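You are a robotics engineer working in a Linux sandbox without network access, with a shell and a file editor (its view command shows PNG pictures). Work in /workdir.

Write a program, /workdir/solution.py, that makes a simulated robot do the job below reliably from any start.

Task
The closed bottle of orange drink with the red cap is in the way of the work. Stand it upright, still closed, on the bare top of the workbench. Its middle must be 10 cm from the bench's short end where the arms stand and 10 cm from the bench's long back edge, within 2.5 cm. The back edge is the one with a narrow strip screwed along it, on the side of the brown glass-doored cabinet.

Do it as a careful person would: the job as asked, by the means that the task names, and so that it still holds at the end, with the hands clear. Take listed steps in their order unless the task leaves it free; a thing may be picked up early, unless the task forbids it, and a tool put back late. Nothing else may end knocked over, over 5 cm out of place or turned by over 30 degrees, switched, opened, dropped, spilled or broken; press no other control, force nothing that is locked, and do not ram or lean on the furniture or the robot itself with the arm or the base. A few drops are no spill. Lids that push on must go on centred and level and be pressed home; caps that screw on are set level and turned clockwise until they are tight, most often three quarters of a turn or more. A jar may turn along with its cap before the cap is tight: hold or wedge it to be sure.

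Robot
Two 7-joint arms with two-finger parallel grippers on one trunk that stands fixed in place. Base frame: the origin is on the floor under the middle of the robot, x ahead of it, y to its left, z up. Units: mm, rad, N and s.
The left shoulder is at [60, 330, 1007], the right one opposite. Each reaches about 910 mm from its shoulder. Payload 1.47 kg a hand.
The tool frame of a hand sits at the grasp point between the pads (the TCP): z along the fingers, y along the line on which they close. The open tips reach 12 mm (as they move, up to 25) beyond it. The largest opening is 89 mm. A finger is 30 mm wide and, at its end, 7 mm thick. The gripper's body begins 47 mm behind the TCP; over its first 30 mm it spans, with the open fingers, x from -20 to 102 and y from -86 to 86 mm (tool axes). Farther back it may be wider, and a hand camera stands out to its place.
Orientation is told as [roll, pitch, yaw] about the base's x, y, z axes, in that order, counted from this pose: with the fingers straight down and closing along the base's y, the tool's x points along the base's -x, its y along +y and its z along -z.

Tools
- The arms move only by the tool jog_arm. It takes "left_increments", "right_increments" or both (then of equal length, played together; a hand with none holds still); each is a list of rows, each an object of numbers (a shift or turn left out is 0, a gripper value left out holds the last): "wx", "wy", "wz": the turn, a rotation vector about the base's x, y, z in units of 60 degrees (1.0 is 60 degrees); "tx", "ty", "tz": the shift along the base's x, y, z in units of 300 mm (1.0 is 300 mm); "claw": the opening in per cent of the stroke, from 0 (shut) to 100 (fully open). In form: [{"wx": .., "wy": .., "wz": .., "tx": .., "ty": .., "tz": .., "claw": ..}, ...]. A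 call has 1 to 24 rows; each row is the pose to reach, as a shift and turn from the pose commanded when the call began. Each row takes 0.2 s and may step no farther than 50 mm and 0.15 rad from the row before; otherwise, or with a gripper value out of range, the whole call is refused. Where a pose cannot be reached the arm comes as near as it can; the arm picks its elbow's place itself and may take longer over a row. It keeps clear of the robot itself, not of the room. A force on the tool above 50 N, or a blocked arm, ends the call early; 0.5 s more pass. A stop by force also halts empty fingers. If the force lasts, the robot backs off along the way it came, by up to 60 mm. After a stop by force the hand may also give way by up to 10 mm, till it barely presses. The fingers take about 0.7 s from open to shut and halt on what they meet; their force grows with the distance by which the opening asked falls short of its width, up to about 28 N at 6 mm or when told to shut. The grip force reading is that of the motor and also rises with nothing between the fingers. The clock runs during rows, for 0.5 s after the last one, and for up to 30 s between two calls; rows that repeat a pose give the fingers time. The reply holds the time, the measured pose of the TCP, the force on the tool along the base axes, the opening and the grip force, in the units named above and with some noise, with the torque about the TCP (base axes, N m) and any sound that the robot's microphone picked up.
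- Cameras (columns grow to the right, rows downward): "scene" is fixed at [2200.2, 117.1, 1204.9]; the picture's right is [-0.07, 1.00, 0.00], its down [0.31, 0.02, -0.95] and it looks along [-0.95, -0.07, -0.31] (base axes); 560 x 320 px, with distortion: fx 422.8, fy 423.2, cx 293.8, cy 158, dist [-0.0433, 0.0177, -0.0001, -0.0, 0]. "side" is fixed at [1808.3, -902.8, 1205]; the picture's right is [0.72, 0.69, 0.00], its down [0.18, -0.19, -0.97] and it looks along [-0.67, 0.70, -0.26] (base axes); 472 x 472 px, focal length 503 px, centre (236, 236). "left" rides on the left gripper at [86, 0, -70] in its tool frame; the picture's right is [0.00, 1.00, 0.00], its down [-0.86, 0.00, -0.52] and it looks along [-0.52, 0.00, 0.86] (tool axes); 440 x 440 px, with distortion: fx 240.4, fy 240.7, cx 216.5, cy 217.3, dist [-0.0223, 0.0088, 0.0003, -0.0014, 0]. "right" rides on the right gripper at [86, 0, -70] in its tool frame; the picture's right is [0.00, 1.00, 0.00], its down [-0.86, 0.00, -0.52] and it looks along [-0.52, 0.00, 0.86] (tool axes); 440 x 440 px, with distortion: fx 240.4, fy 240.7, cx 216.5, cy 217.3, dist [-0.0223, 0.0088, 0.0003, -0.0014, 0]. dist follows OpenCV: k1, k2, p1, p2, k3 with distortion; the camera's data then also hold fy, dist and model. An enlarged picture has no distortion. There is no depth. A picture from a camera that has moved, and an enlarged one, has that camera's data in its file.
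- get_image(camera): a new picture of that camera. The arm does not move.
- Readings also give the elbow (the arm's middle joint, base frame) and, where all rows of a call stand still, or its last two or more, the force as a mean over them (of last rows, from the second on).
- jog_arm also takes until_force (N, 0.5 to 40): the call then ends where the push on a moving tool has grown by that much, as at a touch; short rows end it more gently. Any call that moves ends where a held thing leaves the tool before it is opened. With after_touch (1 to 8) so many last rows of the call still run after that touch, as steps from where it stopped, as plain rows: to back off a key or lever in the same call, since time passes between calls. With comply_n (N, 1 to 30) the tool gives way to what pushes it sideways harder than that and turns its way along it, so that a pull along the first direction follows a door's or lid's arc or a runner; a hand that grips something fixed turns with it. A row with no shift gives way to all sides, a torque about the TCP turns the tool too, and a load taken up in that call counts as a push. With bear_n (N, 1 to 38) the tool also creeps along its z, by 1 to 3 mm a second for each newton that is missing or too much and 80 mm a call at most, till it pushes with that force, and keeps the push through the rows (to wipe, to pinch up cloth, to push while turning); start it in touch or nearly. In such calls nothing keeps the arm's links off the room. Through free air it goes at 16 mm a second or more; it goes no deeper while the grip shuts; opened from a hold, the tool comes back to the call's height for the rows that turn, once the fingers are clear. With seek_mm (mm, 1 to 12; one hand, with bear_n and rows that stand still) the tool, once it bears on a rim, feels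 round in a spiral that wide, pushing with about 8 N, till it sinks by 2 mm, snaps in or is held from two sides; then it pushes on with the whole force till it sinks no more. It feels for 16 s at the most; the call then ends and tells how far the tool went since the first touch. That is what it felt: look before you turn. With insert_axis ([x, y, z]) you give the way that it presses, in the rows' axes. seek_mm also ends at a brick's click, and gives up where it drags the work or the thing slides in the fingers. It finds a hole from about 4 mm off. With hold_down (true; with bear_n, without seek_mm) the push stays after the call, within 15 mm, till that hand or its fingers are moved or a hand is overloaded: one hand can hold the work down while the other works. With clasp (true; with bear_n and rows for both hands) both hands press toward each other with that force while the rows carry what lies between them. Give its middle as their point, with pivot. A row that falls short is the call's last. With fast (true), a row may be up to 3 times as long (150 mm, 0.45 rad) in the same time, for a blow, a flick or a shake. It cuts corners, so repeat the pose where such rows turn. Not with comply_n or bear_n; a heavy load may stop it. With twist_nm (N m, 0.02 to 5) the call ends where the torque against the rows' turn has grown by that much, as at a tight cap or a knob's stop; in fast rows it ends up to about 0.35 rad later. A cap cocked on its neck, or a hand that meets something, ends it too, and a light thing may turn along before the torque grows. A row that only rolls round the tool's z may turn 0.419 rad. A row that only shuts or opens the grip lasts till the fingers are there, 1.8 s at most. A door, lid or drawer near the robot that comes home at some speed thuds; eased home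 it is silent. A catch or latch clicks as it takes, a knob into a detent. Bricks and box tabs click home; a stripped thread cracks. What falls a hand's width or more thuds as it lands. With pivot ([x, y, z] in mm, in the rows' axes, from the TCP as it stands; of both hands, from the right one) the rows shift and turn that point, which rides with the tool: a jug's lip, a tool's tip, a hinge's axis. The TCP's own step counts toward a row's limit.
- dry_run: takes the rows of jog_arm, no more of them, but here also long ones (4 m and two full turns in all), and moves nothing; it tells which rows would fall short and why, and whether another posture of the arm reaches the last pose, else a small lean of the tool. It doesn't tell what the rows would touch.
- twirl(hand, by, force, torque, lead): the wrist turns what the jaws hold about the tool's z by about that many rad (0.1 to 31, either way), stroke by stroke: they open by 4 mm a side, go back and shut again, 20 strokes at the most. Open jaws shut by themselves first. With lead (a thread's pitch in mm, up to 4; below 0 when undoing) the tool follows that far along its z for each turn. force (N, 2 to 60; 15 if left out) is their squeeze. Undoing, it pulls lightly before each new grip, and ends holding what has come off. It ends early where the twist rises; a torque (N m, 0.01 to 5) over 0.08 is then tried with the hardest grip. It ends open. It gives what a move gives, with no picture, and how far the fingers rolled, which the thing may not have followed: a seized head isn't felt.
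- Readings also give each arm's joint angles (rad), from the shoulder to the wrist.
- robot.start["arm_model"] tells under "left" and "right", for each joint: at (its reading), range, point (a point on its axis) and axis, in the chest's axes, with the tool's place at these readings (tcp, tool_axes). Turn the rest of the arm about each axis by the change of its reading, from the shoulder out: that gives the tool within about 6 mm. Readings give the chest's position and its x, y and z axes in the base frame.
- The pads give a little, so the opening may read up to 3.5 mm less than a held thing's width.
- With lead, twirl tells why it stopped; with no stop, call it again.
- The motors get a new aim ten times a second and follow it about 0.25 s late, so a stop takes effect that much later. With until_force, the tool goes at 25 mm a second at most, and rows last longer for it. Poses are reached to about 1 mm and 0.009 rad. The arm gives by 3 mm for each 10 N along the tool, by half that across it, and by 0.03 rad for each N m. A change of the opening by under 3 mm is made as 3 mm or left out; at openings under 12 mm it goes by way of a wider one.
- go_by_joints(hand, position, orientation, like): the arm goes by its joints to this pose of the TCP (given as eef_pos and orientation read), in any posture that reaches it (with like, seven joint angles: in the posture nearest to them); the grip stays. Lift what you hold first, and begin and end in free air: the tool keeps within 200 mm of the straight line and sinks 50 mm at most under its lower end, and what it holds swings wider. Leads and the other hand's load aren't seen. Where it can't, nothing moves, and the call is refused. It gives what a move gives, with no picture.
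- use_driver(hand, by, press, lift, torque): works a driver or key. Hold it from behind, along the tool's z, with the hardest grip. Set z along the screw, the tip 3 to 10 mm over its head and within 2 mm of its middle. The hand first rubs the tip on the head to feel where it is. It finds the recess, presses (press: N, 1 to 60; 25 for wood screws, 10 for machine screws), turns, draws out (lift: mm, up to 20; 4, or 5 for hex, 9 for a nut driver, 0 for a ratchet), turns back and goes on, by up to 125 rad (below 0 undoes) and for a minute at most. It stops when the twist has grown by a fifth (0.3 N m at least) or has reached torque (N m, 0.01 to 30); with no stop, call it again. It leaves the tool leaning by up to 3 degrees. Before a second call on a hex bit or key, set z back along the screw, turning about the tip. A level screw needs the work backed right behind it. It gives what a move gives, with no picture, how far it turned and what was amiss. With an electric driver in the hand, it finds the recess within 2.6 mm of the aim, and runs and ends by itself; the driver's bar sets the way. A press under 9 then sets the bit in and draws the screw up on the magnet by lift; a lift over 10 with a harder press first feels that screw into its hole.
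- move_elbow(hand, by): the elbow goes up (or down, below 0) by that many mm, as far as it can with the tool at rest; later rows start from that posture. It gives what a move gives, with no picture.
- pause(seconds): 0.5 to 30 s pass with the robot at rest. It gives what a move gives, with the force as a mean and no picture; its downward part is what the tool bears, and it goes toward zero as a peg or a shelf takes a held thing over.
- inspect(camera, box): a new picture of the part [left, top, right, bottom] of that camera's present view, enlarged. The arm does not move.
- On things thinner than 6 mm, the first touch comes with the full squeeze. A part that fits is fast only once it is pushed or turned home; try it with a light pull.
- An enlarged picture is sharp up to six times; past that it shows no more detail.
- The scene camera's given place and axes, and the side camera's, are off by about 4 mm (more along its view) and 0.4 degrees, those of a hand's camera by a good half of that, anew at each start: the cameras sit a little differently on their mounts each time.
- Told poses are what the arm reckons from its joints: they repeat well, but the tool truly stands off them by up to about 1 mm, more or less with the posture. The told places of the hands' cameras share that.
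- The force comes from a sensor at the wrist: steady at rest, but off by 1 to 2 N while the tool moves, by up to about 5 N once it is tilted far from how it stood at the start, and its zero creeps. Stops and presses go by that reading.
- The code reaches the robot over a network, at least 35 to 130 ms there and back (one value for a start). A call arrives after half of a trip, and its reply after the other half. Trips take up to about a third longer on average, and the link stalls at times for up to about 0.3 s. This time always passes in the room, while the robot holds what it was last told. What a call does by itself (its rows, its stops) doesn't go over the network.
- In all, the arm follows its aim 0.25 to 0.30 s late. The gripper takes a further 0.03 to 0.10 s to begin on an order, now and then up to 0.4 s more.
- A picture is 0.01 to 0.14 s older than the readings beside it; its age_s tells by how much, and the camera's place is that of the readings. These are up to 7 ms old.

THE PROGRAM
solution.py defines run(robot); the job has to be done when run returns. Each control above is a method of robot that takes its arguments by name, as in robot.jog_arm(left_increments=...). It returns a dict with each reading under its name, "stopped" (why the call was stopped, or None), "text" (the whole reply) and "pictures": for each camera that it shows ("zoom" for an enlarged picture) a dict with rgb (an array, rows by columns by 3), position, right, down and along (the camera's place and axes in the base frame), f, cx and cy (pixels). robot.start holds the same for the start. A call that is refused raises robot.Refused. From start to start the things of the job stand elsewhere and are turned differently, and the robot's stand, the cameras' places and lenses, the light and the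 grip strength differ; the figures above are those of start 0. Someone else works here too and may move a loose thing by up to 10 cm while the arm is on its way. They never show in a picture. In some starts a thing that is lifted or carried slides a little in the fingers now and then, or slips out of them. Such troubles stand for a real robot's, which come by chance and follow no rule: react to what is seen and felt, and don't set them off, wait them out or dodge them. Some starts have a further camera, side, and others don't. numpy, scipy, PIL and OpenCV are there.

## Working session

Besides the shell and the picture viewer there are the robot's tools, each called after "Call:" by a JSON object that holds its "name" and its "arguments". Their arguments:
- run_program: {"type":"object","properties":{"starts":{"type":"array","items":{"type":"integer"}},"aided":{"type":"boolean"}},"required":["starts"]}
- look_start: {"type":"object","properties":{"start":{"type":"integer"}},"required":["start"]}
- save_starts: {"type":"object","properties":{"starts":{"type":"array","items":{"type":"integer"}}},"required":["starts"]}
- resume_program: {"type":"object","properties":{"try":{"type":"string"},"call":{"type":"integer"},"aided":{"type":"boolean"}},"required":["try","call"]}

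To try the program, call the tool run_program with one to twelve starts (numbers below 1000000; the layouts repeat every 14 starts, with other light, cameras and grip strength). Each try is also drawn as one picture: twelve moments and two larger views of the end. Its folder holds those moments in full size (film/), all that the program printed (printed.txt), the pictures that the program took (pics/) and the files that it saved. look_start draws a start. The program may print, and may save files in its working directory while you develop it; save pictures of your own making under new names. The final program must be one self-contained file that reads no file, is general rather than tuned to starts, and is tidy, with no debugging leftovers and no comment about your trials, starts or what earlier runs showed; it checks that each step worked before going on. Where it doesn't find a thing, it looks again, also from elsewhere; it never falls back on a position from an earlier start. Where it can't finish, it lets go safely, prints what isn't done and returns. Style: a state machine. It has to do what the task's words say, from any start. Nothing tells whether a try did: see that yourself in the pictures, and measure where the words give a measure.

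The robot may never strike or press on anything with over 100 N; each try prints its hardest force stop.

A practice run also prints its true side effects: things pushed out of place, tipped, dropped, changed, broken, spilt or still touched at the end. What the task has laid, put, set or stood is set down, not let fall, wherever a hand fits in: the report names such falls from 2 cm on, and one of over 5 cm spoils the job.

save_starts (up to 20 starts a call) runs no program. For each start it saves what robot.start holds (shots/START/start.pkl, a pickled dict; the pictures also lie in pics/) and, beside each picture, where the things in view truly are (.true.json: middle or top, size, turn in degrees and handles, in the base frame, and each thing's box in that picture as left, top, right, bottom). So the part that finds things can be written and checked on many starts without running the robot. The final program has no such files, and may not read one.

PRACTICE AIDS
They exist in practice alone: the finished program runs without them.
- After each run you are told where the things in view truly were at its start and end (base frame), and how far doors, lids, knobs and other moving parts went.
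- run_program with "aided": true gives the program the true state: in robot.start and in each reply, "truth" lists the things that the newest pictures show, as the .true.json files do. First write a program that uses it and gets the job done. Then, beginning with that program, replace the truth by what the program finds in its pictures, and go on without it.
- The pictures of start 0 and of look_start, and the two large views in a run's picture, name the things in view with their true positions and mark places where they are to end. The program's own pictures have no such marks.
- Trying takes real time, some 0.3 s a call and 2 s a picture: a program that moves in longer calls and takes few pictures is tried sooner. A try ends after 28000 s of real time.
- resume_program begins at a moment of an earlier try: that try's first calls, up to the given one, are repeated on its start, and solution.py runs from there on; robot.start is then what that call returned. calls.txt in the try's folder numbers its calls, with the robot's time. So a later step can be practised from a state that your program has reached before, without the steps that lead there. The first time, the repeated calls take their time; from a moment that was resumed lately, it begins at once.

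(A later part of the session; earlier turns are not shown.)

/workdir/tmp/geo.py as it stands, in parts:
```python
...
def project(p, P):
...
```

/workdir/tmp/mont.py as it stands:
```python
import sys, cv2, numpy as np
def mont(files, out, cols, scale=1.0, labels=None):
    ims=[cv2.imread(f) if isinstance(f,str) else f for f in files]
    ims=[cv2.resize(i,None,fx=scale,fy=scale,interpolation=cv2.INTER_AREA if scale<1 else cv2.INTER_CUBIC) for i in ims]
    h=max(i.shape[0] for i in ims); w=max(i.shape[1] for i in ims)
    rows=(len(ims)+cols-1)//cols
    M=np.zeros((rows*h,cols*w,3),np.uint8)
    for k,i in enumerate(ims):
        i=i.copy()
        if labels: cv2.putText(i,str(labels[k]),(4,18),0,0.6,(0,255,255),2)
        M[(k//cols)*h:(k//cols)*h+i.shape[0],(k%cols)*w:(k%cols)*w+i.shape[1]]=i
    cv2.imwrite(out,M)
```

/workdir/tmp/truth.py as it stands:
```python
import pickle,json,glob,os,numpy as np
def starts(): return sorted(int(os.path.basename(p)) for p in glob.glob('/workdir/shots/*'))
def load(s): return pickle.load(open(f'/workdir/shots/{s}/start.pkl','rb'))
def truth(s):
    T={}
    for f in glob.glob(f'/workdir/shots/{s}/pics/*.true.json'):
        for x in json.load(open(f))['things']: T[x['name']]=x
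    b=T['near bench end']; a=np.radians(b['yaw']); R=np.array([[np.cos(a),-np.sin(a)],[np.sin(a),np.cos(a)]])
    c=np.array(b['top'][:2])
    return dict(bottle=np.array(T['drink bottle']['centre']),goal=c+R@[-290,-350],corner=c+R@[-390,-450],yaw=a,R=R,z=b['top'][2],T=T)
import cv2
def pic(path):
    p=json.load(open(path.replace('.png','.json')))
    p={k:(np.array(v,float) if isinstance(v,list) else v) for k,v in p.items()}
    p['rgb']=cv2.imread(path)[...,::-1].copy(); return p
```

View /workdir/tmp/m.png

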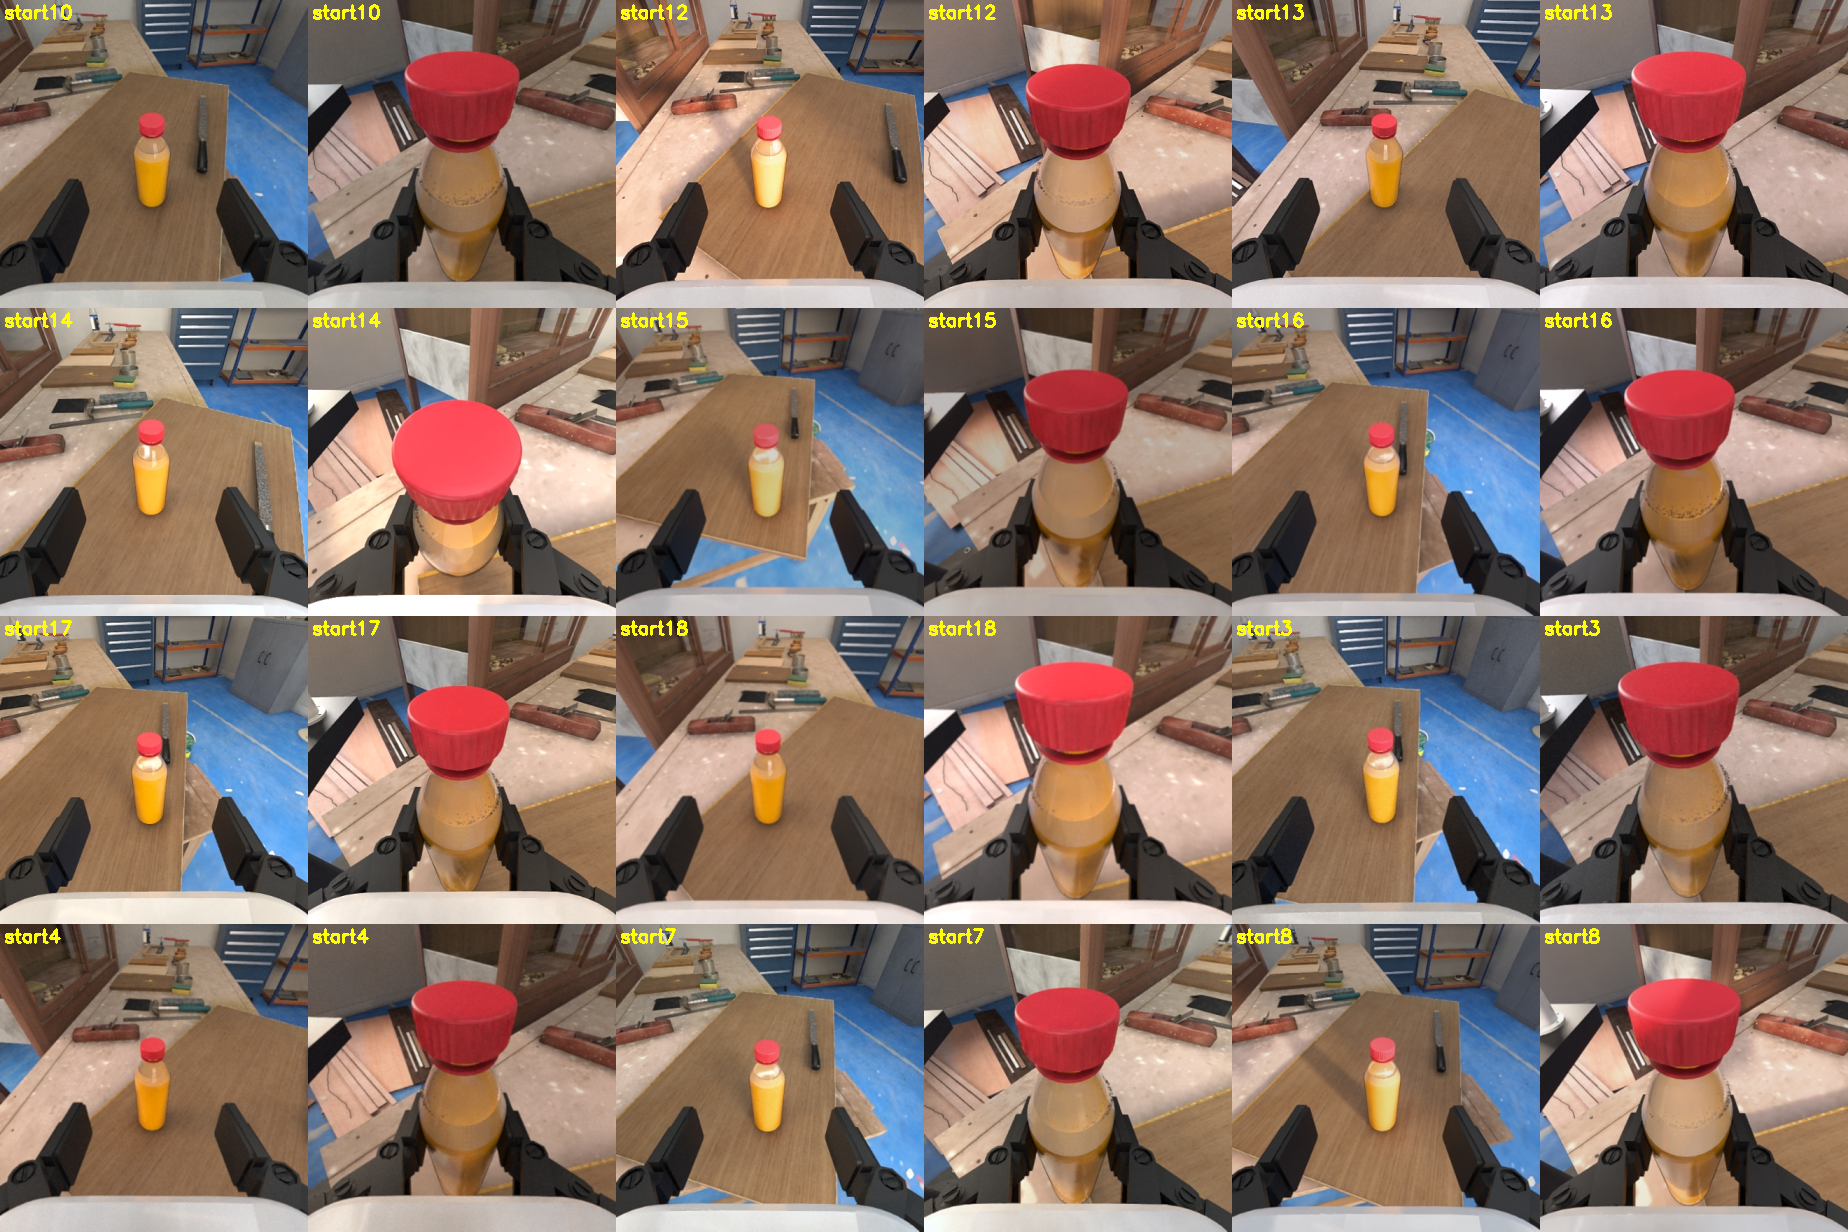

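```bash
cd /workdir; cat > tmp/capcal.py <<'E'
import sys,re; sys.path.insert(0,'/workdir/tmp')
from truth import *; from geo import *
from scipy.optimize import least_squares
np.set_printoptions(precision=2,suppress=True,linewidth=200)
def redness(rgb):
    r,g,b=np.moveaxis(rgb.astype(np.float32),-1,0)
    return (r-g-2.5*np.maximum(g-b,0))/np.maximum(r,60)
A=np.linspace(0,2*np.pi,36,endpoint=False); N=np.c_[np.cos(A),np.sin(A)]
T=np.linspace(0,2*np.pi,72,endpoint=False)
def support(p,top):
    red=cv2.GaussianBlur(redness(p['rgb']),(0,0),0.8)
    n,l,st,ce=cv2.connectedComponentsWithStats((red>0.3).astype(np.uint8))
    uv=project(p,top-[0,0,6]); k=l[int(uv[1]),int(uv[0])]
    if k==0: return None
    m=cv2.dilate((l==k).astype(np.uint8),np.ones((7,7)))>0
    lev=np.median(red[l==k])
    m=(m&(red>0.5*lev)).astype(np.uint8); m=cv2.morphologyEx(m,cv2.MORPH_OPEN,np.ones((2,2)),anchor=(0,0)) if 0 else m
    ys,xs=np.nonzero(m); return (np.c_[xs,ys]@N.T).max(0)+0.3,lev
def model(p,top,rings):
    P=np.concatenate([top+np.c_[r*np.cos(T),r*np.sin(T),-h+0*T] for r,h in rings])
    return (project(p,P)@N.T).max(0)
D=[]
for r in sorted(glob.glob('/workdir/runs/008*')):
    s=int(r.split('start')[1]); t=truth(s); top=np.r_[t['bottle'][:2],929]
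    for f in sorted(glob.glob(r+'/pics/*_right.png'))[1:6]:
        p=pic(f); h=support(p,top)
        if h is None: print('none',f); continue
        D.append((s,p,top,h[0],h[1]))
S=sorted({d[0] for d in D})
def rings(v): return [(v[0],v[6]),(v[1],v[6]+v[2]),(v[1],v[3]),(v[4],v[5])]
def res(v):
    o=v[9:].reshape(-1,3)
    return np.concatenate([model(p,top+o[S.index(s)],rings(v))-h+v[7]*N[:,0]+v[7]*N[:,1]+v[8] for s,p,top,h,_ in D]+[o.ravel()*1.0])
v=least_squares(res,np.r_[15.5,16.5,1,15,16,22,0,0,0,np.zeros(3*len(S))],loss='soft_l1').x
print(v[:9]); print(v[9:].reshape(-1,3).T); r=res(v)[:36*len(D)].reshape(-1,36); print(np.sqrt((r**2).mean(1)).reshape(-1,5)); print(r.reshape(-1,5,36).mean(0)); print(np.array([d[4] for d in D]).reshape(-1,5))
E
python3 tmp/capcal.py
```

```text
[16.2  16.9   1.23 17.88 16.87 18.18 -0.89 -0.36 -0.3 ]
[[-2.43  3.37  0.93 -0.51  0.37  2.22  0.35 -0.53 -0.24 -1.77  1.24 -0.58]
 [ 3.88  1.19  2.84  2.04  0.2  -0.13  0.62  0.35  2.91  3.14  2.83 -0.47]
 [ 3.97 -1.02 -3.81  0.7   2.64 -3.3   1.12  3.97 -2.96 -0.67 -4.81  2.27]]
[[0.53 0.54 0.5  0.65 0.83]
 [0.32 0.21 0.43 0.35 0.45]
 [0.89 0.89 0.55 0.76 0.39]
 [0.23 0.24 0.47 0.98 0.46]
 [0.46 0.81 0.63 0.37 0.94]
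 [0.47 0.4  0.95 0.8  1.  ]
 [0.42 0.54 0.37 0.6  0.53]
 [0.5  0.46 0.61 0.59 0.42]
 [0.55 0.45 0.59 0.57 0.69]
 [0.69 0.7  0.75 0.96 0.85]
 [0.54 0.64 0.46 0.52 0.43]
 [0.44 0.3  0.28 0.82 0.62]]
[[-0.14 -0.26 -0.16 -0.19 -0.33 -0.32 -0.09  0.23  0.39  0.89  0.42  0.38  0.34  0.2   0.16  0.19  0.2   0.12  0.04  0.07  0.05 -0.1  -0.05 -0.04 -0.05 -0.06 -0.12  0.29 -0.09 -0.02 -0.06 -0.02
  -0.07 -0.16 -0.14 -0.19]
 [-0.13 -0.32 -0.24 -0.22 -0.21 -0.19 -0.09  0.19  0.3   0.67  0.29  0.31  0.26  0.18  0.18  0.18  0.18  0.06 -0.01  0.01  0.1  -0.    0.01  0.   -0.02 -0.02 -0.02  0.24  0.02  0.03  0.04  0.06
   0.01 -0.07 -0.11 -0.18]
 [-0.25  0.    0.13  0.15  0.12 -0.1  -0.38 -0.38 -0.27  0.16 -0.24 -0.25 -0.09  0.12  0.29  0.41  0.45  0.33  0.1  -0.08 -0.18 -0.1   0.06  0.06 -0.07 -0.3  -0.47 -0.07 -0.59 -0.51 -0.4  -0.27
  -0.24 -0.37 -0.35 -0.24]
 [ 0.66  0.28  0.4   0.42  0.42  0.23 -0.13 -0.15 -0.17  0.19 -0.28 -0.34 -0.51 -0.37 -0.28 -0.23 -0.21 -0.26 -0.03 -0.06 -0.29 -0.27 -0.12 -0.03 -0.05 -0.16 -0.32  0.14 -0.34 -0.28 -0.11  0.06
   0.14  0.    0.06  0.4 ]
 [ 0.81 -0.5  -0.02 -0.07 -0.21 -0.49 -0.22  0.12  0.21  0.58  0.07  0.02 -0.11 -0.38 -0.24 -0.1  -0.11 -0.61  0.6  -0.06 -0.35  0.03  0.3   0.42  0.45  0.05  0.04  0.35 -0.19 -0.18  0.23  0.21
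   0.28  0.16 -0.19  0.19]]
[[0.67 0.67 0.68 0.7  0.71]
 [0.56 0.56 0.5  0.53 0.55]
 [0.69 0.69 0.68 0.71 0.72]
 [0.62 0.62 0.58 0.61 0.63]
 [0.57 0.56 0.51 0.53 0.56]
 [0.67 0.66 0.65 0.67 0.68]
 [0.63 0.61 0.64 0.67 0.63]
 [0.67 0.67 0.67 0.7  0.72]
 [0.65 0.65 0.63 0.64 0.64]
 [0.7  0.7  0.69 0.72 0.72]
 [0.63 0.63 0.62 0.63 0.64]
 [0.57 0.57 0.56 0.56 0.57]]
```

```bash
cd /workdir; python3 - <<'E'
s=open('tmp/capcal.py').read()
s=s.replace("m=cv2.dilate((l==k).astype(np.uint8),np.ones((7,7)))>0","m=cv2.distanceTransform((l!=k).astype(np.uint8),cv2.DIST_L2,3)<0.3*np.sqrt(st[k,4])")
s=s.replace("return (np.c_[xs,ys]@N.T).max(0)+0.3,lev","p['m']=m; return (np.c_[xs,ys]@N.T).max(0),lev")
s=s.replace("+v[7]*N[:,0]+v[7]*N[:,1]+v[8]","+v[7]*N[:,0]+v[7]*N[:,1]+v[8]").replace("np.r_[15.5,16.5,1,15,16,22,0,0,0","np.r_[15.5,16.5,1,16,16,23,0,0,0")
s=s.replace("print(r.reshape(-1,5,36).mean(0)); print(np.array([d[4] for d in D]).reshape(-1,5))","")
s+='''
from mont import mont
ims=[]
for s,p,top,h,_ in D[:5]+D[5:10]+D[15:20]:
    o=v[9:].reshape(-1,3)[S.index(s)]; c=project(p,top+o-[0,0,10]); w=int(36*240/np.linalg.norm(top-p['position'])*0.8)
    k=360/(2*w); M=np.array([[k,0,180-k*c[0]],[0,k,180-k*c[1]]])
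    im=cv2.warpAffine(p['rgb'][...,::-1].copy(),M,(360,360))
    cs,_=cv2.findContours(cv2.warpAffine(p['m']*255,M,(360,360))//128,cv2.RETR_LIST,cv2.CHAIN_APPROX_NONE); cv2.drawContours(im,cs,-1,(255,255,0),1)
    for r,hh in rings(v):
        for u in project(p,top+o+np.c_[r*np.cos(T),r*np.sin(T),-hh+0*T])+v[7]: cv2.circle(im,tuple((M@np.r_[u,1]).round().astype(int)),1,(0,255,0),-1)
    ims.append(im)
mont(ims,'/workdir/tmp/m.png',5)
'''
open('tmp/capcal.py','w').write(s)
E
python3 tmp/capcal.py
```

```text
[16.2  16.9   1.27 18.09 16.45 18.55 -0.88 -0.34 -0.62]
[[-2.47  3.33  0.89 -0.55  0.33  1.76  0.27 -0.57 -0.28 -1.82  1.2  -0.61]
 [ 3.86  1.17  2.83  2.02  0.19 -0.28  0.38  0.33  2.89  3.12  2.82 -0.5 ]
 [ 4.01 -0.98 -3.76  0.74  2.68 -2.99  1.42  4.   -2.92 -0.63 -4.77  2.31]]
[[ 0.53  0.54  0.5   0.66  0.87]
 [ 0.36  0.22  0.52  0.42 12.94]
 [ 0.88  0.88  0.42  0.98 14.29]
 [ 0.23  0.24  0.49  0.95  0.45]
 [ 0.45  0.79  0.61  0.39  0.91]
 [ 0.47  0.39  0.94  0.8   1.  ]
 [ 0.42  0.53  0.35  0.61  0.51]
 [ 0.48  0.45  0.63  0.6   0.42]
 [ 0.55  0.46  0.56  0.56  0.69]
 [ 0.68  0.69  0.78  0.97  0.88]
 [ 0.52  0.62  0.44  0.52  0.4 ]
 [ 0.45  0.31  0.3   0.84  0.64]]
```

View /workdir/tmp/m.png

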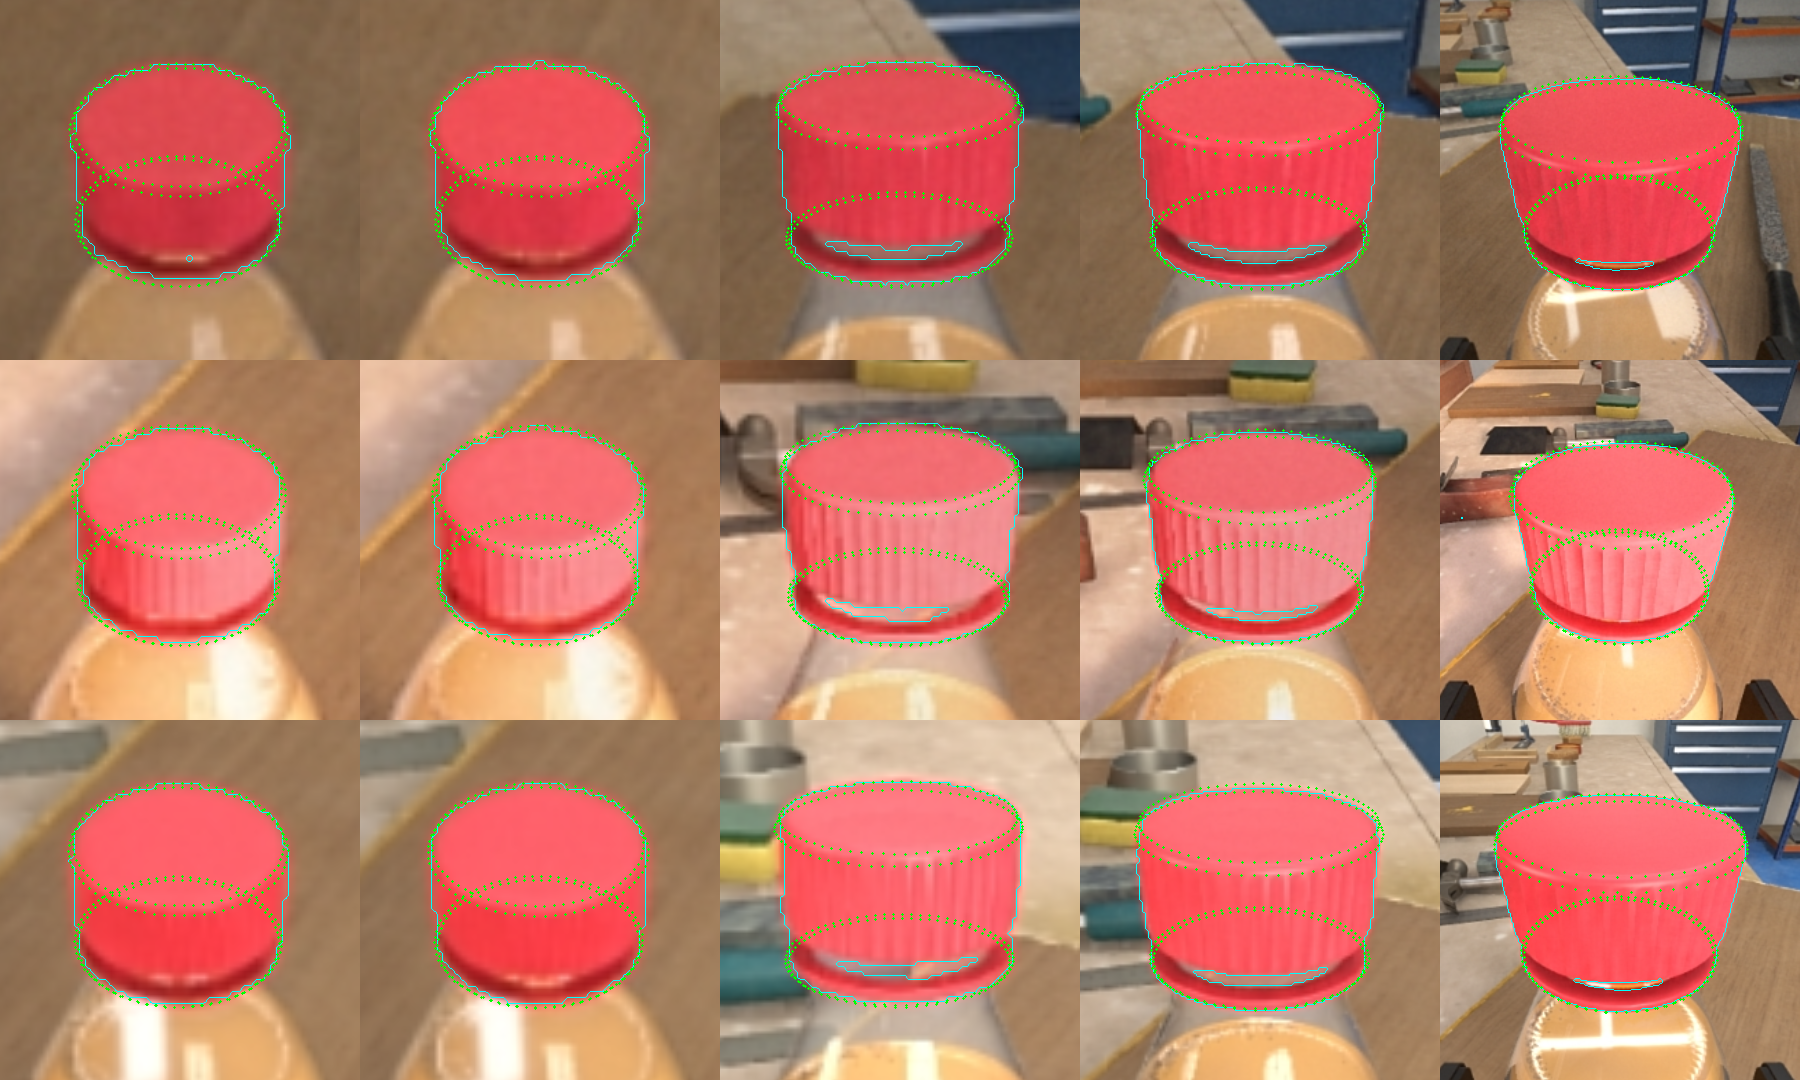

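```bash
cd /workdir; python3 - <<'E'
import sys; sys.path.insert(0,'/workdir/tmp')
from truth import *; from geo import *; from mont import mont
ims=[]
def seg(im,p,a,b,c):
    uv=project(p,np.linspace(a,b,20))*1.5+0.25
    uv=uv[(np.abs(uv)<3000).all(1)]
    if len(uv)>1: cv2.polylines(im,[uv.round().astype(np.int32)],False,c,1)
for s,c in ((5,'side'),(11,'side'),(4,'side'),(0,'scene'),(12,'scene'),(11,'scene')):
    d=load(s);t=truth(s);p=d['pictures'][c]; im=cv2.resize(p['rgb'][...,::-1],None,fx=1.5,fy=1.5)
    L=lambda x,y,z: np.r_[t['corner']+t['R']@[x,y],z]
    seg(im,p,L(-90,490,0),L(-90,490,1700),(0,255,0)); seg(im,p,L(-90,490,1000),L(-550,490,1000),(0,255,0)); seg(im,p,L(-90,490,1000),L(-90,1600,1000),(0,255,0))
    q=[(160,-440,740),(160,440,740),(-60,440,740),(-60,-440,740),(160,-440,740)]
    for a,b in zip(q,q[1:]): seg(im,p,np.array(a,float),np.array(b,float),(0,0,255))
    seg(im,p,np.array([0,0,740.]),np.array([0,0,1500.]),(255,0,255))
    ims.append(im)
mont(ims,'/workdir/tmp/m.png',3,0.8)
E
```

```text
(no output)
```

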